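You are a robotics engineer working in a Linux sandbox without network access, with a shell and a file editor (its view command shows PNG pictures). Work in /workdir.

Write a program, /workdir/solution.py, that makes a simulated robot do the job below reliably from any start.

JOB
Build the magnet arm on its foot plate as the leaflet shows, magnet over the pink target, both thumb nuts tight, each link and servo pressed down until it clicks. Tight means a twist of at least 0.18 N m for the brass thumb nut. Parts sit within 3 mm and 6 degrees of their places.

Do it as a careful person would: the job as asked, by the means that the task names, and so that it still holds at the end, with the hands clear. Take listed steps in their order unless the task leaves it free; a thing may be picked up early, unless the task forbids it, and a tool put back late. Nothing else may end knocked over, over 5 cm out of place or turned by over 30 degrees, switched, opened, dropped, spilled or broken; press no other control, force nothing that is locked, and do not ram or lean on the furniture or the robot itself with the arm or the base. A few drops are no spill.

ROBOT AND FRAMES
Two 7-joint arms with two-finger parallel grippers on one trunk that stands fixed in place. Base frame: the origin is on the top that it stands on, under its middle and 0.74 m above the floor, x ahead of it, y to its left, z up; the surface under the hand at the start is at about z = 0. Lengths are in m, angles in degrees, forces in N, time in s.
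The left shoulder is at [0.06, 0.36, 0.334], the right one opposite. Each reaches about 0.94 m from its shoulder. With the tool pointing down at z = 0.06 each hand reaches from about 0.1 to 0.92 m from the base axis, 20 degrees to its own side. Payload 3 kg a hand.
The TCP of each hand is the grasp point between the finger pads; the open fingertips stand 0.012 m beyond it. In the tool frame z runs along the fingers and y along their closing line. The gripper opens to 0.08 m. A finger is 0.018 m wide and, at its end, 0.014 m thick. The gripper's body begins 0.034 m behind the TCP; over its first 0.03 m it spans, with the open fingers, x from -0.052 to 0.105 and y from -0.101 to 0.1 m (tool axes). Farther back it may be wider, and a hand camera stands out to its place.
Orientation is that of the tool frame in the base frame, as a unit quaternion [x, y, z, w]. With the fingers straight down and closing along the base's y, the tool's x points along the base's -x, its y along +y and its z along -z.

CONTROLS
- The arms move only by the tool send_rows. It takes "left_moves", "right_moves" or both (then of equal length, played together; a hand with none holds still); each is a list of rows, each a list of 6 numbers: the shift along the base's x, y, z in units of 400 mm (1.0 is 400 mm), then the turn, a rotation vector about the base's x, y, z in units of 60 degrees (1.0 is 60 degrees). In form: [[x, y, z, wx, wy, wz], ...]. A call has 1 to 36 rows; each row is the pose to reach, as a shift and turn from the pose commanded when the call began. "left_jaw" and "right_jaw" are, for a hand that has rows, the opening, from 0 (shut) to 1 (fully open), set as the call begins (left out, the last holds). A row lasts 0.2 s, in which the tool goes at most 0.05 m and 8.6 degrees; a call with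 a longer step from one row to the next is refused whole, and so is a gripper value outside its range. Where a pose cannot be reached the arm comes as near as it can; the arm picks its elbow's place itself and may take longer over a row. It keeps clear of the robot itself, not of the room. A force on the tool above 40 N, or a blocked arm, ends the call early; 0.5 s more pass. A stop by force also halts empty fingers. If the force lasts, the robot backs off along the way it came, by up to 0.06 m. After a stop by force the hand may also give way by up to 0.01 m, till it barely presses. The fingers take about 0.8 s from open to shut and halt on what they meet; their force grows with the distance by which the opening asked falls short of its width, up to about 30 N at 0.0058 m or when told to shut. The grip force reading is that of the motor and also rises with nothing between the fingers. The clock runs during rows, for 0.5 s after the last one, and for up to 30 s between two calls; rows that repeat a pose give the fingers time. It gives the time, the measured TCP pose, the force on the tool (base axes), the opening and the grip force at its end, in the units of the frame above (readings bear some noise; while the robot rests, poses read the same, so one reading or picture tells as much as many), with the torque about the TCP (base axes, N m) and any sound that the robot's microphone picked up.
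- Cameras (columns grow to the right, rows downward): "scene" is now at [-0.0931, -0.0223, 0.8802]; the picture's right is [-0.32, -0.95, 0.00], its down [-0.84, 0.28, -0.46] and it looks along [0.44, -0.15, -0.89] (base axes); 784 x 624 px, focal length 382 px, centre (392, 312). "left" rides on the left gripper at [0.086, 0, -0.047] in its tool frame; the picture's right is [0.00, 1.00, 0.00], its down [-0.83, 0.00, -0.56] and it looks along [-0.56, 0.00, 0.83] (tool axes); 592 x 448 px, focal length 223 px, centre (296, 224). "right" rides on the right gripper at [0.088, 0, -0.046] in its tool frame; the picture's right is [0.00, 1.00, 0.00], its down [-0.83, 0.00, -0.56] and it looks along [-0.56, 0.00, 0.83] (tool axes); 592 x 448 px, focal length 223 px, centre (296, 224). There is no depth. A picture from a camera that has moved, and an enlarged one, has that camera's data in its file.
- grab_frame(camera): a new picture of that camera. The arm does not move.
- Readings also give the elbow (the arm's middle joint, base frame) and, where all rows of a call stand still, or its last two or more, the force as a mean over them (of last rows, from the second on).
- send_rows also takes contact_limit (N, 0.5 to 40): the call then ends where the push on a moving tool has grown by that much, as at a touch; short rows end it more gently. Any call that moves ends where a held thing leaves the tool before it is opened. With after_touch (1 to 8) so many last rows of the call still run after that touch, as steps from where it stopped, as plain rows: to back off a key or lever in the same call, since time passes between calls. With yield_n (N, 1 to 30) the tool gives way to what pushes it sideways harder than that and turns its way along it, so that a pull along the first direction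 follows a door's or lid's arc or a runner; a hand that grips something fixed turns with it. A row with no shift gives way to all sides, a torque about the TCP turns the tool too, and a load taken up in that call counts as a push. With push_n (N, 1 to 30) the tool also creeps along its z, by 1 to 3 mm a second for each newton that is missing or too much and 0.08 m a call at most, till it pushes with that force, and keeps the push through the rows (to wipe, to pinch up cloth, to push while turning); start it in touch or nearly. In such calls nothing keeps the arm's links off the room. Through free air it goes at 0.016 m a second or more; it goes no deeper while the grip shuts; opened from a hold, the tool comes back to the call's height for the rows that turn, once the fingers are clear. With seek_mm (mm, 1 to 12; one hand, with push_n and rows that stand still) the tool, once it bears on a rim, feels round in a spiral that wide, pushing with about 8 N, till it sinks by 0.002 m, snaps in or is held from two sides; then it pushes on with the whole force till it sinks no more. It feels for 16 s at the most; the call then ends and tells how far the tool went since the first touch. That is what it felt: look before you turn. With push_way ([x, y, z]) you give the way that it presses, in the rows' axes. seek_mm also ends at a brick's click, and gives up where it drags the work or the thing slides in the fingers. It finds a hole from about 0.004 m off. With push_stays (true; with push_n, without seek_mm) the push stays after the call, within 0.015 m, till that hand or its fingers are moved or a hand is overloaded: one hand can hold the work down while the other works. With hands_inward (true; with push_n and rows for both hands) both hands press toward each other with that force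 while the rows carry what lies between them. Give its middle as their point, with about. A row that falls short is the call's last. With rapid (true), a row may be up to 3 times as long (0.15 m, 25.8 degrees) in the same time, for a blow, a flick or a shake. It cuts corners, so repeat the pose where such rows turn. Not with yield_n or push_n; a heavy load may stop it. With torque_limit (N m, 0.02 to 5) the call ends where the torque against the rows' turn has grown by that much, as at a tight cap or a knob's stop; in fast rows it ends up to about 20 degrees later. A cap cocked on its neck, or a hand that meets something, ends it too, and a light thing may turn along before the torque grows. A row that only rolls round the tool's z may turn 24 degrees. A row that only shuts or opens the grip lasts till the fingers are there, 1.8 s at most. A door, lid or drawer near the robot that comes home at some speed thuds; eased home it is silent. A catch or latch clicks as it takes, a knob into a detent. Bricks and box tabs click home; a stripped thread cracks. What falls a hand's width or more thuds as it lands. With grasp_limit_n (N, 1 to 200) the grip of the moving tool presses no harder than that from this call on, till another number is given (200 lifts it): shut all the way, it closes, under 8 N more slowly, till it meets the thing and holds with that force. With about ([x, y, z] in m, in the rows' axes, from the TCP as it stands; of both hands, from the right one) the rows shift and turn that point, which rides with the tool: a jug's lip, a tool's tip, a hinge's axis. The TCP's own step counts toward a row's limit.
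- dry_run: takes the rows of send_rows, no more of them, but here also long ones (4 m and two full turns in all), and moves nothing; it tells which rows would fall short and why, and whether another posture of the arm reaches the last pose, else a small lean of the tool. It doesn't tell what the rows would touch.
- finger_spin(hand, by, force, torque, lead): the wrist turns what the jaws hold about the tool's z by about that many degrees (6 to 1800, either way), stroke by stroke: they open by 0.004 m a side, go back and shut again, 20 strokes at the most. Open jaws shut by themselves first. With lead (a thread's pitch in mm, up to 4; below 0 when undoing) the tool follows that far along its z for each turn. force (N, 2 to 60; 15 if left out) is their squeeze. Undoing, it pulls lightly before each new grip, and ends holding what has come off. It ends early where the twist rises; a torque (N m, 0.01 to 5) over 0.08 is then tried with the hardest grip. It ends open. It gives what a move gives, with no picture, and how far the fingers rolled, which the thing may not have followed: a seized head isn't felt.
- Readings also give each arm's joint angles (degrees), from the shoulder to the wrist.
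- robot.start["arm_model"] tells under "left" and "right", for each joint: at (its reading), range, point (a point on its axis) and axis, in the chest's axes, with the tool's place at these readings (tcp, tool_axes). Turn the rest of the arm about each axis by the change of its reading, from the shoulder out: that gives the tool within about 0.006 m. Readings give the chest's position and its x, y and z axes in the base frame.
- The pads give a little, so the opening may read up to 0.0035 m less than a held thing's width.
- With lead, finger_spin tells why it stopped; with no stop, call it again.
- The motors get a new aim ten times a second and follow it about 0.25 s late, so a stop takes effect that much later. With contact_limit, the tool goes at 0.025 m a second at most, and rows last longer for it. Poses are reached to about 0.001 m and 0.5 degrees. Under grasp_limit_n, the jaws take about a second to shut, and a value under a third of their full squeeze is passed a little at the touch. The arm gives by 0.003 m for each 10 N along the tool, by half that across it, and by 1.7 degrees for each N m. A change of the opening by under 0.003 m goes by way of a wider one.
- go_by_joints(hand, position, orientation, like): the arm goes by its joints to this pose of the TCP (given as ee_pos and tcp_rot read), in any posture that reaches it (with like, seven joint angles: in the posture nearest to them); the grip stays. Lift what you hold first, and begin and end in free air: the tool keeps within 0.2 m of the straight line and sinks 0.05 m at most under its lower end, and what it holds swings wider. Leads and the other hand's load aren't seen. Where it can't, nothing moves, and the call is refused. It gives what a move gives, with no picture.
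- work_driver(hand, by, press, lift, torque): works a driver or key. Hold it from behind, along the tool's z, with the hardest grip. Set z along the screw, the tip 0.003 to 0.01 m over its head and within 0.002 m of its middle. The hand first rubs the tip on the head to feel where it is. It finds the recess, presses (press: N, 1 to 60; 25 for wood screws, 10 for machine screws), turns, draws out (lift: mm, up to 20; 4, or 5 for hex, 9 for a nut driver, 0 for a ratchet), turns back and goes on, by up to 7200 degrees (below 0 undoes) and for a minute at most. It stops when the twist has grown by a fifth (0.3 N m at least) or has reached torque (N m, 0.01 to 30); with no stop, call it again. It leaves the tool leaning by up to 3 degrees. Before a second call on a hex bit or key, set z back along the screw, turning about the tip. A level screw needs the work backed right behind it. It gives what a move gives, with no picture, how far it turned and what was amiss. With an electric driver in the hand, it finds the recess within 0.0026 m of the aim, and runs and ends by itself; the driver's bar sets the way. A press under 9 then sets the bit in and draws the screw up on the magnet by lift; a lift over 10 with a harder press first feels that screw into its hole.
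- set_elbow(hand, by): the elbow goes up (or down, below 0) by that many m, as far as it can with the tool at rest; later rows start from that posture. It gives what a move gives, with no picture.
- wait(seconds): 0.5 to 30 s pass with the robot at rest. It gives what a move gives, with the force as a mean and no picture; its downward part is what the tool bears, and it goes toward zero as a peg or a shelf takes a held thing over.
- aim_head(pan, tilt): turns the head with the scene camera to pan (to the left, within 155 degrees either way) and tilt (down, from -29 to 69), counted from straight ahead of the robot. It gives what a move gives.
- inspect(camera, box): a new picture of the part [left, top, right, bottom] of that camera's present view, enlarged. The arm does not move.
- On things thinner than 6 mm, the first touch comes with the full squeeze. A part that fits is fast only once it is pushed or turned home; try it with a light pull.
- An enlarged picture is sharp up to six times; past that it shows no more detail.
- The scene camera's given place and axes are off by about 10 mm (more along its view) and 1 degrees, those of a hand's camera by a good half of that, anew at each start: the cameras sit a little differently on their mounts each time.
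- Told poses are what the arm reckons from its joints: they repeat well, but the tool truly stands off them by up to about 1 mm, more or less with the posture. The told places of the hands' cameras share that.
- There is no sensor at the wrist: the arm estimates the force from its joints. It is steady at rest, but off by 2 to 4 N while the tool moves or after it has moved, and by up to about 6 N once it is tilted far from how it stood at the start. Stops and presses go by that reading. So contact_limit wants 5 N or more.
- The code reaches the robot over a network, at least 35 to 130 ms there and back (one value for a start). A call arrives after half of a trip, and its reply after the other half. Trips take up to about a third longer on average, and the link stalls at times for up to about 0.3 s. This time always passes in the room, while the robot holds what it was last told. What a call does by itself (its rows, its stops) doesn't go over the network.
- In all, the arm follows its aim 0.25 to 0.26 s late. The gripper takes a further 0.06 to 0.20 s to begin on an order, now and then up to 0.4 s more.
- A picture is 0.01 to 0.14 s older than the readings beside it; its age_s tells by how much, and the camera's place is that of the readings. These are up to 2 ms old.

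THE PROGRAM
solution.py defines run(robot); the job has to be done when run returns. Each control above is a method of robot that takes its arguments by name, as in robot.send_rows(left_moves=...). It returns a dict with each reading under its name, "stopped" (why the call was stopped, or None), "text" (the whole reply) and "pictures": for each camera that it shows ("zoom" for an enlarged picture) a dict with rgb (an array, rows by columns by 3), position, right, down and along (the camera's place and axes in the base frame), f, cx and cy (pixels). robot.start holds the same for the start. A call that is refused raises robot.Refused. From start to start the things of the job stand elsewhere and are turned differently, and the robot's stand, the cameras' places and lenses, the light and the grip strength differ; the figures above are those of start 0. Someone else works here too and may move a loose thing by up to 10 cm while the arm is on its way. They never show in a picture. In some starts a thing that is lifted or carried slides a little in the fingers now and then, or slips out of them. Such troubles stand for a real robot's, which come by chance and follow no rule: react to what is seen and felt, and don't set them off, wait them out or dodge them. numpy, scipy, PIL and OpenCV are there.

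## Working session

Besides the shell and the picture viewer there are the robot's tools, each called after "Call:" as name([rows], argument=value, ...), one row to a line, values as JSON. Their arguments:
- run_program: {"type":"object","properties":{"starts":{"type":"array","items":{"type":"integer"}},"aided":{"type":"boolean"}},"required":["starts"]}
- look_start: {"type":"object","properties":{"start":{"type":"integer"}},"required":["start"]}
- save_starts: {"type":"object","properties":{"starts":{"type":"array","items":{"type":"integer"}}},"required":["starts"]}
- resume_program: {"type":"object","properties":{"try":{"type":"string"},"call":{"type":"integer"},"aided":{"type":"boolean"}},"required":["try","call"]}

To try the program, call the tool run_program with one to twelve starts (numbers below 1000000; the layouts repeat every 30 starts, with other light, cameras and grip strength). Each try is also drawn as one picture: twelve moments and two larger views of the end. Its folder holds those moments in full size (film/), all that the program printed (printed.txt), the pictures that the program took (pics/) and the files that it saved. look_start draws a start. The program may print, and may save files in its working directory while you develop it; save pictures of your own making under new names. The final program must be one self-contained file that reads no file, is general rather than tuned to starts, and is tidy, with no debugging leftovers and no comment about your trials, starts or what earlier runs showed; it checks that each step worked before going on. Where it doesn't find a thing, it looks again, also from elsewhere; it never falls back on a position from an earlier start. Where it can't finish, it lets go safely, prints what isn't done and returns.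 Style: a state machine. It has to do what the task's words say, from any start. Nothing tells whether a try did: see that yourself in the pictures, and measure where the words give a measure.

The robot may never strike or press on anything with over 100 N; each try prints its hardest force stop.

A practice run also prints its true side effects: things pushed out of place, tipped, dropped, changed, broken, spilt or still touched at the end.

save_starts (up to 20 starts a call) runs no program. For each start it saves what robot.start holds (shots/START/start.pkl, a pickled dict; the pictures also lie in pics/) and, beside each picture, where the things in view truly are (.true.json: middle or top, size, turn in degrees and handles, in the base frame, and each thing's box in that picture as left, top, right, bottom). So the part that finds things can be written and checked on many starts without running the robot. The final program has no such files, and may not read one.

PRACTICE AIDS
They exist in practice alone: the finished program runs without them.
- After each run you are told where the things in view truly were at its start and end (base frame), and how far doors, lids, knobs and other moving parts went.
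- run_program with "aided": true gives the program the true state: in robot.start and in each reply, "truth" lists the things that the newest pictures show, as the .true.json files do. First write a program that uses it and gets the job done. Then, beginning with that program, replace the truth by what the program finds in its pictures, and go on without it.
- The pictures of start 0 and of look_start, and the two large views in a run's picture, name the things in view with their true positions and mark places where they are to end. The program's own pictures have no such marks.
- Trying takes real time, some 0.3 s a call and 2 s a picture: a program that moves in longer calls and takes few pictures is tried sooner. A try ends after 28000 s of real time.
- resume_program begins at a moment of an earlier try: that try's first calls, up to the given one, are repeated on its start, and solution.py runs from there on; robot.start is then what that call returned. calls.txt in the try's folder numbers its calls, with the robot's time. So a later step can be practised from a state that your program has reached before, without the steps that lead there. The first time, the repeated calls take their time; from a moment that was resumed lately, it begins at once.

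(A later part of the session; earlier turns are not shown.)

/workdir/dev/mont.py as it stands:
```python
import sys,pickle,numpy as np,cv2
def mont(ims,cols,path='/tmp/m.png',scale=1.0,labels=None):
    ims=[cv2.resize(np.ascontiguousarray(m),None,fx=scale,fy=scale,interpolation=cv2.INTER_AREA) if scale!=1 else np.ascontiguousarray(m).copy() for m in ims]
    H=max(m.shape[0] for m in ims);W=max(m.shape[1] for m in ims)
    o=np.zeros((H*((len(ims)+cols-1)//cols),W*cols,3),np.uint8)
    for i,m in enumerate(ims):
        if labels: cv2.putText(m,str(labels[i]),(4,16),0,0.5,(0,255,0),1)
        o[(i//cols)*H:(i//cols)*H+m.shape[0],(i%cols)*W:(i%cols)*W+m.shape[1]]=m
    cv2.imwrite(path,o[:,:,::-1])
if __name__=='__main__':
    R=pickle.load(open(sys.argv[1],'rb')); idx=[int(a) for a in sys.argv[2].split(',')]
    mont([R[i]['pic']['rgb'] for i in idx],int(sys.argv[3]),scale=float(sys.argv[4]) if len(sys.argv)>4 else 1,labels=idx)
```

```bash
cd /workdir; grep -n "DROP" runs/035_start1{20,26,28,34,35}/log.txt | cut -c1-150; awk '$1>=590' runs/035_start134/log.txt | grep -v neighbour | sed -e 's/ px.mm / x/' | cut -c1-220 | head -70
```

```text
runs/035_start120/log.txt:261:429 648s DROP swing elbow servo [0.306,-0.461,0.163]
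runs/035_start120/log.txt:412:632 898s DROP hover red magnet coil [0.357,-0.331,0.299]
runs/035_start120/log.txt:498:771 1107s DROP hover steel magnet core [0.381,-0.306,0.327]
runs/035_start126/log.txt:354:550 811s DROP swing red magnet coil [0.352,0.032,0.291]
runs/035_start128/log.txt:55:81 144s DROP climb base servo [0.161,-0.044,0.128]
runs/035_start128/log.txt:141:216 344s DROP climb brass thumb nut [0.228,0.206,0.073]
runs/035_start128/log.txt:267:412 612s DROP hover elbow servo [0.355,0.03,0.266]
runs/035_start134/log.txt:134:219 343s DROP swing brass thumb nut [0.262,0.051,0.064]
runs/035_start134/log.txt:391:587 829s DROP swing steel magnet core [0.414,-0.267,0.208]
runs/035_start135/log.txt:240:400 577s DROP hover elbow servo [0.353,0.03,0.266]
runs/035_start135/log.txt:272:442 629s DROP swing yellow link [0.298,0.019,0.307]
runs/035_start135/log.txt:340:545 788s DROP hover blue magnet bracket [0.353,-0.088,0.296]
592 835s == SEARCH 
594 835s  fit right steel magnet core score 0.33 n80 x2.3 at [0.359,-0.152,0.222] -89.9 tilt 0.9 err [-51.5,133.7,190.1] yaw 7.1 truetilt 45 seat 1
595 835s  fit right steel magnet core score 0.12 n356 x2.0 at [0.425,0.471,0.025] 2.6 tilt 1.0 err [18.9,803.9,0.5] yaw 8.6 top 0.795 paint 0.557 spill 0.401 guesses 12
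596 835s  fit right steel magnet core score 0.10 n423 x2.1 at [0.337,0.311,0.025] 3.4 tilt 0.5 err [-69.2,643.6,-0.1] yaw 9.4 top 0.788 paint 0.526 spill 0 guesses 12
597 835s  fit right steel magnet core score 0.08 n409 x2.9 at [0.143,-0.284,0.025] 35.4 tilt 0.5 err [-263.,48.7,-0.5] yaw 41.4 top 0.426 paint 0.287 spill 0.0109 guesses 12
598 835s  fit right steel magnet core score 0.31 n196 x1.7 at [0.375,0.72,0.005] 16.9 tilt 87.1 err [-34.9,1005.6,-26.5] yaw -6.1 truetilt 45 top 1 paint 1 spill 1 guesses 20
599 835s  fit right steel magnet core score 0.51 n139 x1.9 at [0.287,0.486,0.007] -40.3 tilt 92.1 err [-122.9,771.9,-24.9] yaw -3.3 truetilt 45 top 0.944 paint 0.73 spill 0.236 guesses 14
600 835s  fit right steel magnet core score 0.19 n393 x3.0 at [0.088,-0.432,0.005] -129.3 tilt 87.1 err [-322.2,-145.5,-27.1] yaw 27.7 truetilt 45 top 0.251 paint -0.0918 spill 0.0112 guesses 9
604 845s  fit scene steel magnet core score 0.09 n407 x2.3 at [0.05,-0.252,0.025] 8.3 tilt 0.2  top 0.396 paint 0.264 spill 0 guesses 12
605 845s  fit scene steel magnet core score 0.11 n405 x2.0 at [0.381,-0.301,0.025] 15.1 tilt 0.2  top 0.175 paint -0.0346 spill 0.0226 guesses 12
606 845s  fit scene steel magnet core score 0.08 n409 x2.2 at [0.153,-0.344,0.025] 13.1 tilt 0.9  top 0.0795 paint 0.0775 spill 0 guesses 12
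607 845s  fit scene steel magnet core score 0.25 n394 x2.3 at [0.067,-0.27,0.043] -170.9 tilt 178.6 err [-343.2,15.7,11.] yaw -13.9 truetilt 45 top 0.346 paint 0.257 spill 0.0811 guesses 10
608 845s  fit scene steel magnet core score 0.47 n393 x1.9 at [0.426,-0.296,0.005] -77.0 tilt 87.3 err [15.7,-10.3,-26.9] yaw 20.0 truetilt 45 top 0.0119 paint 0.191 spill 0.0135 guesses 4
610 845s  fit scene steel magnet core score 0.09 n407 x2.3 at [0.054,-0.252,0.025] 22.3 tilt 0.7  top 0.405 paint 0.184 spill 0 guesses 12
611 845s  fit scene steel magnet core score 0.11 n406 x2.0 at [0.382,-0.302,0.025] 15.2 tilt 0.2  top 0.197 paint -0.0251 spill 0.0185 guesses 12
612 845s  fit scene steel magnet core score 0.08 n406 x2.2 at [0.153,-0.341,0.025] 16.2 tilt 0.6  top 0.0826 paint 0.0903 spill 0 guesses 12
613 845s  fit scene steel magnet core score 0.24 n394 x2.3 at [0.068,-0.273,0.043] -114.7 tilt 179.1 err [-341.6,13.2,10.9] yaw -17.7 truetilt 45 top 0.351 paint 0.165 spill 0.107 guesses 10
614 845s  fit scene steel magnet core score 0.47 n393 x1.9 at [0.426,-0.296,0.005] -76.8 tilt 87.2 err [15.5,-10.1,-26.6] yaw 20.2 truetilt 45 top 0.0577 paint 0.202 spill 0.00542 guesses 4
616 845s  fit scene steel magnet core score 0.10 n413 x2.1 at [0.194,0.302,0.025] 1.4 tilt 0.6  top 0.72 paint 0.398 spill 0.125 guesses 12
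617 845s  fit scene steel magnet core score 0.10 n407 x2.3 at [0.054,0.252,0.025] 67.3 tilt 0.3  top 0.378 paint 0.148 spill 0 guesses 12
618 845s  fit scene steel magnet core score 0.23 n393 x2.1 at [0.233,0.35,0.005] -6.4 tilt 87.3 err [-177.1,635.8,-26.9] yaw -29.4 truetilt 45 top 0.745 paint -0.06 spill 0.392 guesses 14
619 845s  fit scene steel magnet core score 0.34 n383 x2.3 at [0.035,0.27,0.005] -10.9 tilt 87.3 err [-374.9,556.5,-26.8] yaw 26.1 truetilt 45 top 0.161 paint -0.272 spill 0.0738 guesses 17
621 845s  fit scene steel magnet core score 0.14 n407 x1.9 at [0.438,0.566,0.025] 0.2 tilt 0.3  top 0.724 paint 0.41 spill 0.355 guesses 12
622 845s  fit scene steel magnet core score 0.10 n415 x2.1 at [0.199,0.304,0.025] 0.4 tilt 0.2  top 0.716 paint 0.446 spill 0.159 guesses 12
623 845s  fit scene steel magnet core score 0.09 n407 x2.3 at [0.054,0.252,0.025] 67.5 tilt 0.3  top 0.401 paint 0.142 spill 0 guesses 12
624 845s  fit scene steel magnet core score 0.28 n393 x2.0 at [0.279,0.401,0.005] 87.6 tilt 87.3 err [-130.8,687.1,-26.8] yaw 4.6 truetilt 45 top 1 paint 0.861 spill 0.447 guesses 20
625 845s  fit scene steel magnet core score 0.04 n393 x2.0 at [0.42,0.626,0.043] -147.8 tilt 179.9 err [10.,911.8,10.7] yaw 9.2 truetilt 45 top 1 paint 1 spill 0.893 guesses 20
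626 845s  fit scene steel magnet core score 0.35 n383 x2.3 at [0.031,0.271,0.005] -11.8 tilt 87.3 err [-378.8,557.1,-26.8] yaw 25.2 truetilt 45 top 0.152 paint -0.179 spill 0.0507 guesses 18
631 870s  fit right steel magnet core score 0.19 n213 x2.5 at [0.353,-0.149,0.223] -90.2 tilt 6.5 err [-56.7,137.5,190.9] yaw 6.8 truetilt 45 seat 1
632 870s  fit right steel magnet core score 0.07 n407 x3.6 at [0.28,0.303,0.025] -0.4 tilt 0.5 err [-125.6,636.2,-0.2] yaw 5.6 top 0.709 paint 0.495 spill 0.163 guesses 12
633 870s  fit right steel magnet core score 0.05 n415 x3.6 at [0.28,0.263,0.025] 12.3 tilt 0.2 err [-125.8,596.5,-0.] yaw 18.3 top 0.627 paint 0.444 spill 0.064 guesses 12
634 870s  fit right steel magnet core score 0.21 n403 x3.0 at [0.408,-0.292,0.025] 24.0 tilt 1.4 err [2.1,40.7,0.3] yaw 30.0 top 0.402 paint 0.246 spill 0 guesses 12
635 870s  fit right steel magnet core score 0.31 n374 x3.4 at [0.213,0.376,0.005] -10.1 tilt 87.4 err [-197.1,662.3,-27.3] yaw 26.9 truetilt 45 top 0.943 paint 0.897 spill 0.324 guesses 8
636 870s  fit right steel magnet core score 0.33 n394 x2.9 at [0.403,-0.31,0.005] -100.5 tilt 87.3 err [-7.4,-24.5,-27.1] yaw -3.5 truetilt 45 top 0.579 paint 0.622 spill 0.0207 guesses 9
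637 870s  fit right steel magnet core score 0.13 n361 x3.3 at [0.207,0.356,0.005] -53.8 tilt 87.5 err [-202.9,641.6,-27.2] yaw -16.8 truetilt 45 top 0.289 paint 0.258 spill 0.496 guesses 15
642 881s  fit right steel magnet core score 0.30 n37 x2.7 at [0.353,-0.157,0.297] -89.8 tilt 1.9 err [-57.,129.2,264.8] yaw 7.2 truetilt 45 seat 1
643 881s  fit right steel magnet core score 0.36 n425 x2.2 at [0.319,0.291,0.025] 15.2 tilt 0.4 err [-86.5,624.4,-0.] yaw 21.2 top 0.789 paint 0.511 spill 0.272 guesses 12
644 881s  fit right steel magnet core score 0.22 n316 x1.9 at [0.246,0.46,0.024] 87.1 tilt 0.3 err [-160.5,793.3,-0.7] yaw 3.1 top 0.71 paint 0.174 spill 0.589 guesses 12
645 881s  fit right steel magnet core score 0.08 n420 x2.4 at [0.147,-0.316,0.025] 71.3 tilt 0.5 err [-259.,17.4,-0.] yaw -12.7 top 0.361 paint 0.225 spill 0.00522 guesses 12
646 881s  fit right steel magnet core score 0.35 n324 x1.9 at [0.242,0.5,0.005] -68.8 tilt 87.4 err [-168.3,785.9,-27.3] yaw 28.2 truetilt 45 top 1 paint 0.0826 spill 0.991 guesses 19
647 881s  fit right steel magnet core score 0.22 n393 x2.2 at [0.098,-0.296,0.005] 123.7 tilt 87.2 err [-312.2,-10.3,-27.] yaw -19.3 truetilt 45 top 0.36 paint -0.133 spill 0.0529 guesses 7
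648 881s  fit right steel magnet core score 0.17 n394 x3.0 at [0.425,-0.359,0.005] 171.3 tilt 87.2 err [15.2,-72.9,-26.9] yaw 28.3 truetilt 45 top 0.319 paint 0.2 spill 0.17 guesses 19
652 892s  fit right steel magnet core score 0.11 n32 x2.4 at [0.355,-0.152,0.229] -90.0 tilt 1.5 err [-54.9,134.3,197.2] yaw 7.0 truetilt 45 seat 1
653 892s  fit right steel magnet core score 0.09 n424 x2.7 at [0.298,0.288,0.025] -0.2 tilt 0.1 err [-108.1,621.,0.3] yaw 5.8 top 0.797 paint 0.561 spill 0.338 guesses 12
654 892s  fit right steel magnet core score 0.05 n423 x2.7 at [0.294,0.22,0.025] 8.1 tilt 0.3 err [-111.7,553.3,0.4] yaw 14.1 top 0.503 paint 0.368 spill 0.0471 guesses 12
655 892s  fit right steel magnet core score 0.10 n416 x2.4 at [0.164,-0.273,0.025] 54.2 tilt 0.5 err [-242.,60.3,-0.3] yaw -29.8 top 0.372 paint 0.232 spill 0.00928 guesses 12
656 892s  fit right steel magnet core score 0.23 n263 x1.9 at [-0.031,0.636,0.006] -142.7 tilt 87.5 err [-440.7,922.4,-26.] yaw 14.3 truetilt 45 top 0.679 paint 0.34 spill 1 guesses 13
657 892s  fit right steel magnet core score 0.26 n340 x2.1 at [0.083,-0.436,0.005] 44.9 tilt 87.5 err [-327.4,-149.5,-27.4] yaw 21.9 truetilt 45 top 0.236 paint -0.0136 spill 0.0443 guesses 10
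658 892s  fit right steel magnet core score 0.19 n370 x2.4 at [0.202,0.334,0.005] -4.2 tilt 87.3 err [-208.2,620.,-27.] yaw -27.2 truetilt 45 top 0.229 paint 0.0182 spill 0.00811 guesses 13
665 910s  fit left steel magnet core score 0.25 n109 x2.6 at [0.349,-0.15,0.269] -88.7 tilt 6.2 err [-60.9,135.8,237.2] yaw 8.3 truetilt 45 seat 1
666 910s  fit left steel magnet core score 0.09 n418 x2.7 at [0.304,0.319,0.025] -1.3 tilt 0.2  top 0.786 paint 0.559 spill 0.336 guesses 12
667 910s  fit left steel magnet core score 0.19 n411 x3.1 at [0.414,-0.297,0.024] 59.6 tilt 0.5  top 0.593 paint 0.429 spill 0 guesses 12
668 910s  fit left steel magnet core score 0.38 n59 x2.2 at [0.114,-0.192,0.025] 73.2 tilt 0.3  top 0.367 paint -0.0732 spill 0.293 guesses 12
669 910s  fit left steel magnet core score 0.39 n356 x2.0 at [-0.005,-0.233,0.005] -83.5 tilt 87.2 err [-415.,53.,-27.1] yaw 13.5 truetilt 45 top 0.851 paint 0.628 spill 0.0839 guesses 5
670 910s  fit left steel magnet core score 0.22 n394 x2.9 at [0.38,-0.341,0.005] -114.6 tilt 87.4 err [-30.3,-55.4,-27.2] yaw -17.6 truetilt 45 top 0.698 paint 0.6 spill 0.139 guesses 1
671 910s  fit left steel magnet core score 0.17 n394 x2.6 at [0.284,0.49,0.005] -174.8 tilt 87.5 err [-125.9,776.4,-27.1] yaw -17.8 truetilt 45 top 0.275 paint 0.181 spill 0.329 guesses 3
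678 925s  fit right steel magnet core score 0.16 n276 x3.5 at [0.529,-0.291,0.025] 0.5 tilt 0.4 err [123.,41.7,-0.] yaw 6.5 top 0.669 paint 0.414 spill 0.218 guesses 12
679 925s  fit right steel magnet core score 0.10 n344 x3.2 at [0.141,-0.279,0.025] 88.3 tilt 0.8 err [-265.,54.1,0.4] yaw 4.3 top 0.44 paint 0.305 spill 0.0136 guesses 12
680 925s  fit right steel magnet core score 0.09 n410 x2.7 at [0.14,-0.419,0.025] 78.0 tilt 0.6 err [-266.3,-86.3,-0.2] yaw -6.0 top 0.309 paint 0.144 spill 0 guesses 12
681 925s  fit right steel magnet core score 0.26 n54 x3.9 at [0.55,-0.289,0.005] 17.6 tilt 87.0 err [140.2,-2.6,-26.8] yaw -5.4 truetilt 45 top 1 paint 0.824 spill 0.611 guesses 16
682 925s  fit right steel magnet core score 0.48 n48 x4.3 at [0.554,-0.26,0.004] -173.6 tilt 88.3 err [144.4,26.2,-27.8] yaw -16.6 truetilt 45 top 0.387 paint -0.0719 spill 0.361 guesses 17
683 925s  fit right steel magnet core score 0.23 n373 x2.9 at [0.082,-0.284,0.005] -44.5 tilt 87.3 err [-328.2,1.6,-27.1] yaw -7.5 truetilt 45 top 0.295 paint 0.12 spill 0.0945 guesses 16
688 939s  fit right steel magnet core score 0.37 n334 x5.1 at [0.348,-0.162,0.286] -77.7 tilt 8.0 err [-62.3,123.5,254.2] yaw 19.3 truetilt 45 seat 1
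689 939s  fit right steel magnet core score 0.08 n335 x2.8 at [0.118,-0.273,0.025] 6.7 tilt 0.2 err [-287.7,59.8,-0.2] yaw 12.7 top 0.397 paint 0.279 spill 0.00309 guesses 12
690 939s  fit right steel magnet core score 0.11 n408 x2.8 at [0.12,-0.412,0.024] 7.7 tilt 0.3 err [-286.4,-79.,-0.7] yaw 13.7 top 0.325 paint 0.251 spill 0 guesses 12
691 939s  fit right steel magnet core score 0.13 n412 x2.7 at [0.068,-0.427,0.025] 34.1 tilt 0.3 err [-337.7,-93.8,-0.2] yaw 40.1 top 0.0403 paint -0.00871 spill 0 guesses 12
692 939s  fit right steel magnet core score 0.32 n369 x2.5 at [0.033,-0.268,0.005] 10.0 tilt 87.3 err [-376.9,18.5,-26.8] yaw -13.0 truetilt 45 top 0.221 paint -0.228 spill 0.0603 guesses 16
693 939s  fit right steel magnet core score 0.20 n394 x2.7 at [0.091,-0.43,0.005] -135.5 tilt 87.3 err [-318.5,-144.2,-27.] yaw 21.5 truetilt 45 top 0.187 paint -0.09 spill 0.00469 guesses 18
697 948s  fit right steel magnet core score 0.13 n122 x3.4 at [0.354,-0.156,0.221] -101.3 tilt 2.1 err [-55.8,129.6,189.3] yaw -4.3 truetilt 45 seat 1
698 948s  fit right steel magnet core score 0.08 n416 x3.5 at [0.275,0.301,0.026] -0.5 tilt 0.4  top 0.773 paint 0.573 spill 0.296 guesses 12
```

```bash
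cd /workdir; cat src/d_parts.py
```

```text
# ---------------------------------------------------------------- the kit (sizes in mm)

def notched(x0, x1, top, axle_x, axle_z, corners):
    """A side plate with a slot, open below, for a servo's axle."""
    outline = span(x0, x1, 0, top, (0, 0) + corners)
    slot = np.r_[[[axle_x - 7.4, 0]], arc(7.4, axle_x, axle_z, 180, 0, 10), [[axle_x + 7.4, 0]]]
    return np.r_[outline[:8], slot, outline[8:]]


def joint_servo(length, width, height, axle_z, axle_y, label):
    return Shape(
        Prism("black", oblong(length, width), 0, height, soft=0.9),
        Prism("steel", ring(7, 0, axle_z), -axle_y, axle_y, "y", soft=0.4),
        Prism("black", ring(2.1, 0, axle_z, 16), -axle_y - 0.1, axle_y + 0.1, "y"),
        Prism("steel", span(*label), -length / 2 - 0.1, length / 2 + 0.1, "x"))


def thumb_nut(rim):
    return Shape(Prism("yellow", ring(6.5), 0, 5, holes=[ring(2.8, sides=20)], soft=0.5),
                 Prism("yellow", rim, 5, 16, holes=[ring(2.8, sides=20)]))


@dataclass(eq=False)
class Grip:
    """The tool's pose in a part's frame, the width between the pads, how much less it is liked,
    and whether the part can be seated with it or only moved about on the table.
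    A loose grip does not lie flat on the part's faces and only serves to tug it along."""
    pose: np.ndarray
    width: float
    cost: float
    seats: bool
    loose: bool = False

    @property
    def opening(self):
        return min(self.width + 11 * MM, 0.08)


PAD = frame((0, 0, 4 * MM))
LENS = np.array([87, 0, -47]) * MM


def grips(x, z, width, yaws, cost=0.0, seats=True, angles=(0, 15, -15, 30, -30, 45, -45)):
    """Grips from above, straight and leaning about the closing line with the fingertips no lower."""
    found = []
    for angle in angles:
        lift = 8 * (math.cos(math.radians(angle)) - 1) + 9 * abs(math.sin(math.radians(angle)))
        found += [Grip(tool_down((x * MM, 0, (z + lift) * MM), yaw) @ PAD @ turn("y", angle) @ inverse(PAD),
                       width * MM, cost, seats) for yaw in yaws]
    return found


def pinches(x, z, width, yaws, cost=0.0, seats=True, face=0):
    """Grips from all round a closing line, with that line in the middle of the pads or nearer their ends.
    Where the faces reach `face` mm around the line, the pads may also stay that much short of it."""
    offsets = [(0, 0), (0, 4), (4, 4), (-4, 4)] + [(aside, face) for aside in (0, 6, -6) if face]
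    return [Grip(tool_down((x * MM, 0, z * MM), yaw) @ turn("y", angle) @ frame(-PAD[:3, 3] - (aside * MM, 0, back * MM)),
                 width * MM, cost + abs(aside) / 3 + back / 2, seats)
            for yaw, angle, (aside, back) in product(yaws, range(0, 360, 15), offsets)]


@dataclass
class Goal:
    """Where a thing is brought, where it then comes to lie, and how much less that is liked.
    A part that slides home by its own weight may be let go `short` of its seat."""
    pose: np.ndarray
    settled: np.ndarray
    cost: float = 0.0
    short: float = 0.0

    def moved(self, motion):
        return Goal(motion @ self.pose, motion @ self.settled, self.cost)


ALONG, ACROSS, ANY_WAY = (0, 180), (90, 270), range(0, 360, 30)


@dataclass(eq=False)
class Kind:
    """A kind of thing. Its frame stands on its foot; `folds` is how often it repeats in a turn.
    `top_grips` are for when it stands, `pinch_lines` for when it has fallen over."""
    name: str
    paint: str
    folds: int
    shape: Shape
    top_grips: list = ()
    pinch_lines: list = ()

    @property
    def round(self):
        return self.folds > 4

    def alike(self, pose):
        """Poses in which the thing looks and fits the same."""
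        count = min(self.folds, 12)
        return [pose @ turn("z", 360 * k / count) for k in range(count)]

    def grounded(self, pose, floor=0.0):
        """A pose moved up or down until the thing touches a floor."""
        return raised(pose, floor - carry(pose, self.shape.corners)[:, 2].min())

    @cached_property
    def centre(self):
        return self.shape.skin.mean(0)

    def usable(self, grips):
        """The grips that keep the gripper clear of the thing itself and, for seating it, the camera's view too."""
        own = spheres(np.r_[self.shape.points[::3], self.shape.skin], 0)
        tree = cKDTree(own[:, :3])
        return [grip for grip in grips if not (grip.seats and tree.query(carry(grip.pose, LENS))[0] < 0.02) and all(
            gripper_room(backed(grip.pose, back), opening, own) > 0.5 * MM
            for back, opening in product((0, 0.015), (grip.width + 3 * MM, grip.opening)))]

    @cached_property
    def grips(self):
        return self.usable(self.top_grips)

    @cached_property
    def pinches(self):
        return self.usable(grip for line in self.pinch_lines for grip in pinches(*line))

    @cached_property
    def rests(self):
        """The ways in which the thing can lie on the table, the least tilted first."""
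        faces, found = ConvexHull(self.shape.corners).equations, []
        heights = -(faces[:, :3] @ self.centre + faces[:, 3])
        for face, height in sorted(zip(faces, heights), key=lambda pair: pair[1]):
            stable = height < heights[faces[:, :3] @ face[:3] > 0.96].min() + 0.1 * MM
            stable &= (faces[:, :3] @ (self.centre + height * face[:3]) + faces[:, 3]).max() < 0.3 * MM
            slope, yaw = math.degrees(math.acos(np.clip(-face[2], -1, 1))), math.degrees(math.atan2(face[1], face[0]))
            rest = raised(turn("y", slope) @ turn("z", 0 if self.round or abs(face[2]) > 0.999 else -yaw), -face[3])
            if stable and height < 6 * self.shape.high[1] and all(
                    pose[2, :3] @ rest[2, :3] < 0.9 for other in found for pose in self.alike(other)):
                found.append(rest)
        return sorted(found, key=tilt)

    def rests_up_to(self, degrees):
        return [number for number, rest in enumerate(self.rests) if tilt(rest) <= degrees]

    @cache
    def landing(self, grip, number):
        """How a thing held with a grip is let go over the origin so that it comes to lie in one of its rests:
        flat if the gripper clears the table so, else on an edge over which it tips back. None if it cannot be."""
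        for tip, rest in product((0, 10, -10, 20, -20, 30, -30, 45, -45), self.alike(self.rests[number])):
            if abs((rest @ grip.pose)[2, 1]) < 0.2 and lean(rest @ grip.pose @ turn("y", tip)) < 65:
                rest = frame(-carry(rest, self.shape.middle) * (1, 1, 0)) @ rest
                edge = carry(rest, self.shape.corners)
                tipped = [twist(np.r_[0, 0, 0, math.radians(share * tip) * (rest @ grip.pose)[:3, 1]]) for share in (1, 1.4, 1.7)]
                edge = edge[carry(tipped[0], edge)[:, 2].argmin()]
                tipped = [self.grounded(frame(edge) @ pose @ frame(-edge) @ rest) for pose in tipped]
                rising = np.diff([carry(pose, self.centre)[2] for pose in tipped]).min() >= 0
                if rising and table_room(tipped[0] @ grip.pose, grip.opening) > MM:
                    return Goal(tipped[0], rest, abs(tip) / 5)
        return None

    @cached_property
    def twins(self):
        """The turns about its middle after which the thing takes about the same room."""
        size, found = self.shape.high - self.shape.low, []
        for rotation in sorted(Rotation.create_group("O").as_matrix(), key=lambda matrix: -matrix.trace()):
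            twin = frame(self.shape.middle - rotation @ self.shape.middle, rotation)
            if np.abs(np.abs(rotation) @ size - size).max() < 9 * MM and all(
                    gap(pose, twin)[1] > 35 for other in found for pose in self.alike(other)):
                found.append(twin)
        return found


PLATE = Kind("foot plate", "pink", 1, Shape(
    Prism("wood", span(-72, 172.2, -49.9, 49.9), 0, 12, soft=0.4),
    Prism("pink", ring(24.1, 137.3, sides=48), 12, 12.1, holes=[ring(15.2, 137.3, sides=48)]),
    Prism("pink", ring(6, 137.3), 12, 12.1),
    *[Prism("yellow", ring(6.2, x, sides=6, phase=30), 12, 45.4) for x in (-43, 43)],
    *[Prism("steel", ring(2.5, x, sides=16), 45.4, 57.7, soft=1) for x in (-43, 43)],
    *[Prism("steel", ring(4.3, x, y, 16), 12, 12.7, soft=0.3) for x in (-62.3, 162.4) for y in (-40.1, 40.1)]))

CARD = Kind("leaflet", "white", 1, Shape(
    Prism("white", [(0, 0), (193, 0), (135, 265)], -210, 210, "x"), grain=6 * MM))

BLOCK = Kind("wood block", "wood", 4, Shape(Prism("wood", oblong(50, 50), 0, 50, holes=[ring(3.4, sides=16)])))

BASE_SERVO = Kind("base servo", "black", 2, Shape(
    Prism("black", oblong(46, 32), 0, 38, soft=0.9),
    Prism("black", oblong(104.2, 22, radius=5.2), 32.5, 36, holes=[ring(2.8, x, sides=20) for x in (-43, 43)]),
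    Prism("steel", ring(11.1), 38, 40.1),
    Prism("steel", oblong(14, 8), 40.1, 47, soft=0.8),
), grips(0, 27, 32, ALONG) + grips(0, 38, 32, ALONG, cost=2) + grips(0, 53, 14, ACROSS, cost=9),
    [(0, 26, 32, ALONG), (0, 12, 32, ALONG, 2), (0, 14, 46, ACROSS, 2, False, 13)])

NUT = Kind("brass thumb nut", "yellow", 18, thumb_nut(ring(1, sides=36) * np.tile([[13.1], [12.4]], (18, 1))),
           grips(0, 17.5, 26, ANY_WAY, angles=[0]) + grips(0, 17.5, 26, ANY_WAY, seats=False, angles=[-40, -20, 20, 40]),
           [(0, 10.5, 26, ANY_WAY, 0, False), (0, 8.5, 26, ANY_WAY, 1, False)])

TURNTABLE = Kind("grey turntable", "grey", 2, Shape(
    Prism("grey", ring(27.5, sides=40), 0, 9, holes=[oblong(14.7, 8.7)]),
    Prism("grey", oblong(42.3, 34.2), 9, 21, holes=[oblong(37.3, 29.3)]),
), grips(0, 22.5, 34.4, ALONG) + grips(0, 22.5, 42.3, ACROSS, cost=2)
    + grips(0, 14.5, 55, (-45, -25, 25, 45, 135, 155, 205, 225), cost=5),
    [(0, 5.5, 55, ANY_WAY)])

SHOULDER_SERVO = Kind("shoulder servo", "black", 2, joint_servo(36, 28, 52, 38, 18.4, (-11.2, 11.2, 20.6, 32)),
                      grips(0, 40, 36, ACROSS) + grips(0, 40, 36.8, ALONG, cost=3),
                      [(0, 36, 36, ACROSS, 0, True, 10), (0, 16, 36, ACROSS, 2, False, 10), (0, 38, 36.8, ALONG, 2), (0, 14, 28, ALONG, 2, False, 10)])

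RED_LINK = Kind("red link", "red", 2, Shape(
    *[Prism("red", notched(-18, 18, 97, 0, 12, (4.2, 4.2)), 14.4 * s, 17.4 * s, "y") for s in (-1, 1)],
    *[Prism("red", oblong(36, 34.8), low, high) for low, high in ((26.3, 30.5), (60.3, 64.3), (94.1, 97))],
    Prism("red", oblong(36, 34.8), 97, 109, holes=[oblong(30.9, 22.9)], soft=0.6),
), grips(0, 100, 34.8, ALONG) + grips(0, 103, 36, ACROSS, cost=1),
    [(0, 98, 34.8, ALONG), (0, 62, 34.8, ALONG), (0, 101, 36, ACROSS), (0, 28, 34.8, ALONG, 2, False),
     (0, 62, 36, ACROSS, 4, False), (0, 28, 36, ACROSS, 5, False)])

ELBOW_SERVO = Kind("elbow servo", "black", 2, joint_servo(30, 22, 42, 31, 15.5, (-8.1, 8.1, 15.7, 27.1)),
                   grips(0, 31, 30, ACROSS) + grips(0, 31, 31, ALONG, cost=3),
                   [(0, 29, 30, ACROSS, 0, True, 8), (0, 14, 30, ACROSS, 2, False, 8), (0, 31, 31, ALONG, 2),
                    (0, 11, 22, ALONG, 2, False, 8)])

YELLOW_LINK = Kind("yellow link", "yellow", 1, Shape(
    *[Prism("yellow", notched(-71, 71, 24, -41, 10, (4.8, 0)), 11.4 * s, 14.45 * s, "y") for s in (-1, 1)],
    Prism("yellow", oblong(142, 28.9), 21, 24),
    Prism("yellow", oblong(17.8, 11.8, 57), 24, 35.8, soft=0.7),
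), grips(-23, 17, 28.8, [180]) + grips(-23, 17, 28.8, [0], cost=2) + grips(-59, 17, 28.8, ALONG, cost=6)
    + grips(10, 17, 28.8, ALONG, seats=False) + grips(40, 24, 28.8, ALONG, cost=3, seats=False)
    + grips(57, 37.5, 17.8, ACROSS, cost=6, seats=False),
    [(-20, 14, 28.8, ALONG), (-60, 14, 28.8, ALONG, 3), (15, 14, 28.8, ALONG, 0, False),
     (55, 14, 28.8, ALONG, 3, False), (57, 32, 17.8, ACROSS, 3, False), (57, 36, 17.8, ACROSS, 5, False)])

BRACKET = Kind("blue magnet bracket", "blue", 1, Shape(
    Prism("blue", span(-34.5, 34.5, -15, 15, (7.9, 0, 0, 7.9)), 0, 12,
          holes=[oblong(18.9, 12.9, -19.5), ring(9.5, 19.5)]),
), grips(-17, 14.5, 30, ALONG) + grips(0, 14.5, 69, ACROSS, cost=5) + grips(15, 14.5, 30, ALONG, cost=3, seats=False),
    [(-17, 7, 30, ALONG), (15, 7, 30, ALONG, 1, False), (0, 7, 69, ACROSS, 2)])

COIL = Kind("red magnet coil", "red", 360, Shape(
    Prism("white", ring(8.6), 0, 2.7, soft=0.4),
    Prism("red", ring(8.85), 2.7, 42.2),
    Prism("white", ring(13.65), 42.2, 52.6, holes=[ring(3.2, sides=20)], soft=0.4),
), grips(0, 55.5, 27, ANY_WAY), [(0, 48.5, 27, ALONG), (0, 22, 17.7, ANY_WAY, 1, False)])

CORE = Kind("steel magnet core", "steel", 6, Shape(
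    Prism("steel", ring(3, sides=20), 0, 75),
    Prism("steel", ring(7.55, sides=6, phase=30), 75, 85.8, soft=0.4),
), grips(0, 88.5, 13.1, range(30, 390, 60)), [(0, 81.5, 14, ALONG), (0, 58, 6, ALONG, 4)])

# From afar the nut's knurl is lost, and the core's shaft mirrors the wood so that only its head stands out.
PLAIN_NUT = Kind(NUT.name, "yellow", 360, thumb_nut(ring(12.8)))
CORE_IN_BLOCK = Kind(CORE.name, "white", 4, Shape(
    *BLOCK.shape.prisms, Prism("wood", ring(3, sides=20), 50, 79), Prism("white", ring(7.1), 79, 89.8)))


class Finish(Enum):
    """What makes a part fast once it is in its seat."""
    WEIGHT = auto()
    PUSH = auto()
    CLICK = auto()
    TIGHTEN = auto()


@dataclass(eq=False)
class Step:
    """A step of the leaflet. The part seats at (x, z) of the part of step `on`, after sliding `depth` down,
    and may be pressed with `force` (N) at the most."""
    kind: Kind
    on: int
    x: float
    z: float
    depth: float
    finish: Finish = Finish.PUSH
    force: float = 15

    @property
    def seat(self):
        return frame((self.x * MM, 0, self.z * MM))


STEPS = (
    Step(PLATE, 0, 0, 0, 0),
    Step(BASE_SERVO, 0, 0, 12.9, 12.5),
    Step(NUT, 0, -43, 48.9, 10.2, Finish.TIGHTEN),
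    Step(NUT, 0, 43, 48.9, 10.2, Finish.TIGHTEN),
    Step(TURNTABLE, 1, 0, 40, 7, Finish.CLICK, 26),
    Step(SHOULDER_SERVO, 4, 0, 9, 12, Finish.CLICK, 26),
    Step(RED_LINK, 5, 0, 26.3, 26, Finish.CLICK, 26),
    Step(ELBOW_SERVO, 6, 0, 97.3, 12, Finish.CLICK, 26),
    Step(YELLOW_LINK, 7, 41, 21, 21, Finish.CLICK, 22),
    Step(BRACKET, 8, 76.5, 24, 12, Finish.CLICK, 12),
    Step(COIL, 9, 19.5, -30.2, 42.2, Finish.WEIGHT),
    Step(CORE, 10, 0, -21.8, 75, Finish.WEIGHT),
)
FIRST_FRAIL, FIRST_AT_END = 5, 9


@dataclass(eq=False)
class Thing:
    kind: Kind
    pose: np.ndarray

    @property
    def shape(self):
        return self.kind.shape

    @property
    def middle(self):
        return carry(self.pose, self.shape.middle)

    @property
    def corners(self):
        return carry(self.pose, self.shape.corners)

    @property
    def upright(self):
        return tilt(self.pose) < 8

    @property
    def grips(self):
        return self.kind.grips if self.upright else self.kind.pinches

    def is_open_above(self, tool, opening):
        """Whether open fingers around the thing can go straight up without catching it."""
        own = spheres(carry(self.pose, self.shape.cloud), 0)
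        return all(gripper_room(raised(tool, rise), opening, own) > 0 for rise in (0.006, 0.012, 0.02, 0.035, 0.05))

    def loose_grips(self, random):
        """Grips from random sides that have some piece of the thing between the pads, the less wedged the better."""
        skin, own = carry(self.pose, self.shape.skin), spheres(carry(self.pose, self.shape.cloud), 0)
        turns = random.uniform((0, -55, -30), (360, 55, 30), (3000, 3))
        for spot, (yaw, swing, roll) in zip(random.choice(skin, len(turns)), turns):
            pose, width = tool_down(spot, yaw) @ turn("y", swing) @ turn("x", roll) @ inverse(PAD), 0.0
            for _ in range(3):
                pose = raised(pose, max(0, MM - finger_heights(pose, width + 11 * MM)[0]))
                x, y, z = carry(inverse(pose), skin).T / MM
                held, near = y[(np.abs(x) < 7) & (z < 9.5) & (z > -10)], y[(np.abs(x) < 11) & (z < 13)]
                if not len(held):
                    break
                pose, width = pose @ frame((0, (near.min() + near.max()) / 2 * MM, 0)), np.ptp(near) * MM
            else:
                wedge = np.ptp(near) - np.ptp(held)
                if wedge < 12 and 4 * MM < width < 0.072 and gripper_room(pose, width + 4 * MM, own) > 0:
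                    yield Grip(inverse(self.pose) @ pose, width, wedge + abs(roll) / 10, False, True)

    def laid(self):
        """The thing itself. If it is round and has fallen over, its frame is turned so that its y axis is level."""
        if self.kind.round and 8 <= tilt(self.pose) <= 172:
            self.pose = self.pose @ turn("z", math.degrees(math.atan2(-self.pose[2, 1], -self.pose[2, 0])))
        return self
```

```bash
cd /workdir/dev; export OMP_NUM_THREADS=1 OPENBLAS_NUM_THREADS=1; cat ov.py; python -B ov.py 3 0.6 035_start134:608 035_start134:634 035_start134:636 035_start134:667 035_start134:670 035_start134:605
```

```text
import sys,glob,cv2
from mont import mont
fs=[f for a in sys.argv[3:] for f in sorted(glob.glob(f"/workdir/runs/{a.split(':')[0]}/ov/{int(a.split(':')[1]):04d}_*{(a.split(':')+[''])[2]}*.jpg"))]
mont([cv2.imread(f)[:,:,::-1] for f in fs],int(sys.argv[1]),scale=float(sys.argv[2]),labels=[f.split('/')[-1][:-4] for f in fs])
```

View /tmp/m.png

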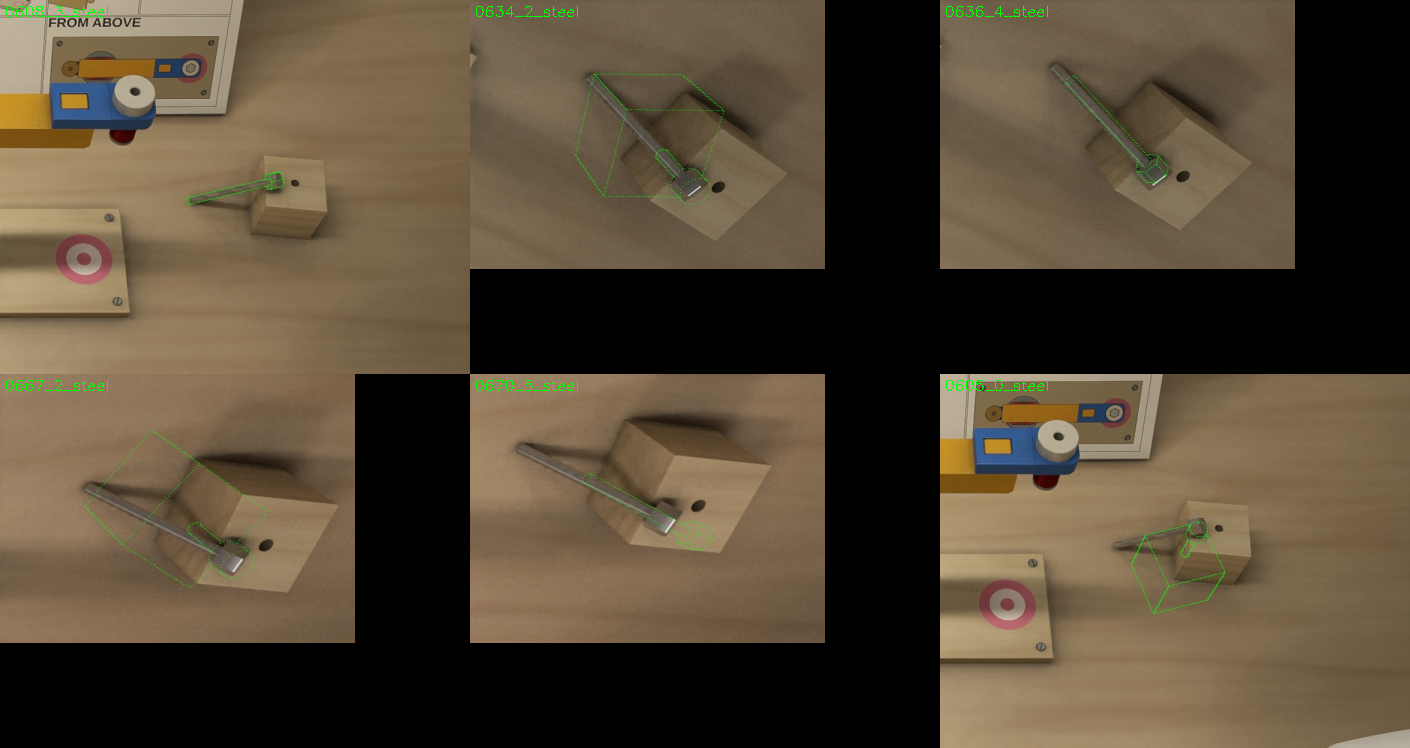

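```bash
cd /workdir; cat src/e_fitting.py
```

```text
# ---------------------------------------------------------------- pictures and pose fitting

class View:
    """A picture with its camera's pose (x right, y down, z along the view)."""

    def __init__(self, picture, correction=np.eye(4)):
        axes = np.array([picture[name] for name in ("right", "down", "along")]).T
        self.told = frame(picture["position"], Rotation.from_matrix(axes).as_matrix())
        self.pose = self.told @ correction
        self.rgb = picture["rgb"]
        self.f, self.centre = picture["f"], np.array([picture["cx"], picture["cy"]]) - 0.5
        self.size = np.array(self.rgb.shape[1::-1])
        self.smooth = cv2.GaussianBlur(self.rgb.astype(np.float32), (0, 0), 1.0)
        self.brightness = float(np.median(self.smooth[::4, ::4]))

    @property
    def eye(self):
        return self.pose[:3, 3]

    def pixels(self, points):
        local = (np.asarray(points) - self.eye) @ self.pose[:3, :3]
        return self.centre + self.f * local[..., :2] / np.maximum(local[..., 2:], 1e-3)

    def shows(self, pixels, margin=0):
        return ((pixels >= margin) & (pixels < self.size - 1 - margin)).all(-1)

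    def scale(self, point):
        """Pixels for each metre at a point."""
        return self.f / max((point - self.eye) @ self.pose[:3, 2], 1e-3)

    def box_around(self, points, margin):
        """The part of this picture, in its own proportions, that shows the points."""
        pixels = np.clip(self.pixels(points), 0, self.size)
        low, high = pixels.min(0), pixels.max(0)
        extent = high - low + 2 * margin * self.scale(np.mean(points, 0))
        half = self.size * np.clip((extent / self.size).max(), 1 / 6, 1) / 2
        middle = np.clip((low + high) / 2, half, self.size - half)
        return np.r_[middle - half, middle + half]

    def covered(self, things, spheres, paints=None):
        """The pixels taken by some things, or by their pieces of some paints, and by spheres (centre and radius).
        The plate's board counts as table."""
        mask = np.zeros(self.rgb.shape[:2], np.uint8)
        outlines = [carry(thing.pose, prism.corners()) for thing in things for prism in thing.shape.prisms
                    if prism is not PLATE.shape.prisms[0] and (not paints or prism.paint in paints)]
        globe = unit([way for way in np.ndindex(3, 3, 3) if way != (1, 1, 1)] - np.ones(3)) * 1.05
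        for corners in outlines + [sphere[:3] + sphere[3] * globe for sphere in spheres]:
            if ((corners - self.eye) @ self.pose[:3, 2]).min() > 0.01:
                cv2.fillConvexPoly(mask, cv2.convexHull(np.round(self.pixels(corners)).astype(np.int32)), 1)
        return mask


def sample(image, pixels):
    pixels = pixels.astype(np.float32)
    return cv2.remap(image, pixels[..., 0], pixels[..., 1], cv2.INTER_LINEAR, borderMode=cv2.BORDER_REPLICATE)


def hidden_by(things, points, eye):
    points = points + 0.3 * MM * unit(eye - points)
    hidden = np.zeros(len(points), bool)
    for thing in things:
        back = inverse(thing.pose)
        hidden[~hidden] = thing.shape.hides(carry(back, points[~hidden]), carry(back, eye))
    return hidden


@dataclass
class Fit:
    """A fitted pose; the share of the shape's edge points that the picture shows; how firmly they fix the pose;
    how many are in view; and for a round thing, how far it is truly turned from that pose about its own axis."""
    pose: np.ndarray
    score: float = 0.0
    weight: np.ndarray = field(default_factory=lambda: np.zeros((6, 6)))
    count: int = 0
    spin: float = 0.0


class EdgeMatch:
    """A shape's visible edge points in a view, with the picture's edges found across each."""

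    def __init__(self, view, shape, pose, reach, blockers=(), most=900):
        every = max(1, int(len(shape.points) / (3 * most)), int(2.5 / (view.scale(pose[:3, 3]) * shape.STEP)))
        chosen, points = shape.seen_from(carry(inverse(pose), view.eye), every)
        world = carry(pose, points)
        wanted = view.shows(view.pixels(world), 3)
        wanted[wanted] = ~hidden_by(blockers, world[wanted], view.eye)
        self.view, self.chosen, self.points = view, chosen[wanted], points[wanted]
        self.origin = view.pixels(world[wanted])
        step = view.pixels(carry(pose, self.points + 0.1 * MM * shape.tangents[self.chosen])) - self.origin
        self.across = unit(step)[:, ::-1] * (1, -1)
        if len(self.points):
            self.find_edges(int(reach) + 2, unit(step))

    def find_edges(self, reach, along):
        offsets = np.arange(-reach - 1, reach + 2)
        lines = self.origin[:, None] + offsets[:, None] * self.across[:, None]
        taps = [sample(self.view.smooth, lines + shift * along[:, None]) for shift in (-2, 0, 2)]
        profile = sum(taps) / 3
        slope = np.linalg.norm(profile[:, 2:] - profile[:, :-2], axis=2) / 2
        drift = np.linalg.norm(taps[2] - taps[0], axis=2)[:, 2:-2] / 4
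        left, mid, right = slope[:, :-2], slope[:, 1:-1], slope[:, 2:]
        peak = (mid > left) & (mid >= right)
        self.offsets = offsets[2:-2] + 0.5 * (left - right) / np.minimum(left - 2 * mid + right, -1e-9) * peak
        faint = 0.02 * (profile[:, 2:-2].mean(2) + 0.25 * self.view.brightness + 5)
        self.strength = peak * mid ** 2 / (mid ** 2 + faint ** 2 + (3 * drift) ** 2)

    def shifts(self, pose):
        return dot(self.view.pixels(carry(pose, self.points)) - self.origin, self.across)

    def pull(self, pose, width):
        """For each point: how far the picture's edge lies from it (pixels), and how much that counts."""
        apart = self.offsets - self.shifts(pose)[:, None]
        votes = self.strength * np.exp(-0.5 * (apart / width) ** 2)
        total = votes.sum(1)
        return (votes * apart).sum(1) / (total + 1e-9), total / (total + 0.35)

    def slopes(self, pose):
        """Change of each point's shift with a small motion of the shape in its own frame."""
        to_camera = inverse(self.view.pose) @ pose
        local = carry(to_camera, self.points)
        gradient = np.c_[self.across, -dot(self.across, local[:, :2]) / local[:, 2]] * self.view.f / local[:, 2:]
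        gradient = gradient @ to_camera[:3, :3]
        return np.c_[gradient, np.cross(self.points, gradient)]

    def score(self, pose, width):
        apart = self.offsets - self.shifts(pose)[:, None]
        return float((self.strength * np.exp(-0.5 * (apart / width) ** 2)).max(1).mean())


def stiffness(pose, shift, tilt, axes=np.eye(3), spinless=False):
    """A prior on a pose: spreads of its shift (mm) and turn (degrees) along `axes`, in its own frame."""
    own = pose[:3, :3].T @ axes
    prior = np.zeros((6, 6))
    prior[:3, :3] = own @ np.diag((np.array(shift) * MM) ** -2.0) @ own.T
    prior[3:, 3:] = own @ np.diag(np.radians(tilt) ** -2.0) @ own.T
    prior[5, 5] += 1e8 * spinless
    return prior


def fit_pose(view, shape, guess, reach, prior, blockers=(), most=900):
    """Moves a shape until its edges lie on the picture's, searching `reach` metres around the guess."""
    pose, scale = guess, view.scale(carry(guess, shape.middle))
    width = max(reach * scale / 1.5, 1.5)
    widths = list(np.geomspace(width, 1.2, 2 + int(math.log(width / 1.2) / math.log(1.8))))
    for width in widths:
        match = EdgeMatch(view, shape, pose, 3 * width, blockers, most if width < 3 else most // 2)
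        if len(match.points) < 15:
            return Fit(guess)
        for _ in range(6):
            error, trust = match.pull(pose, width)
            slopes = match.slopes(pose)
            weight = trust * min(1.0, 60 / len(trust)) / (0.5 * width) ** 2
            normal = slopes.T @ (weight[:, None] * slopes)
            step = np.linalg.solve(normal + prior, slopes.T @ (weight * error) - prior @ untwist(inverse(guess) @ pose))
            pose = pose @ twist(step)
    return Fit(pose, match.score(pose, max(1.0, 0.2 * MM * scale)), normal, len(trust))


def merit(fit):
    """In doubt a thing is taken to stand upright."""
    return fit.score + 0.03 * (tilt(fit.pose) < 8)


def best_fit(view, kind, guesses, reach, prior, blockers=(), most=900):
    """The best of the fits from some guesses; `prior` gives the prior for each. A round thing keeps its heading."""
    if kind is NUT and view.scale(guesses[0][:3, 3]) < 4000:
        kind = PLAIN_NUT
    fits = []
    for guess in guesses:
        for phase in (0, 7, -7) if kind is NUT else (0,):
            start = guess @ turn("z", phase)
            fits.append(fit_pose(view, kind.shape, start, reach, prior(start), blockers, most))
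            if kind.folds >= 12:
                fits[-1].spin = heading(inverse(guess) @ fits[-1].pose)
                fits[-1].pose = fits[-1].pose @ turn("z", -fits[-1].spin)
    return max(fits, key=merit)
```

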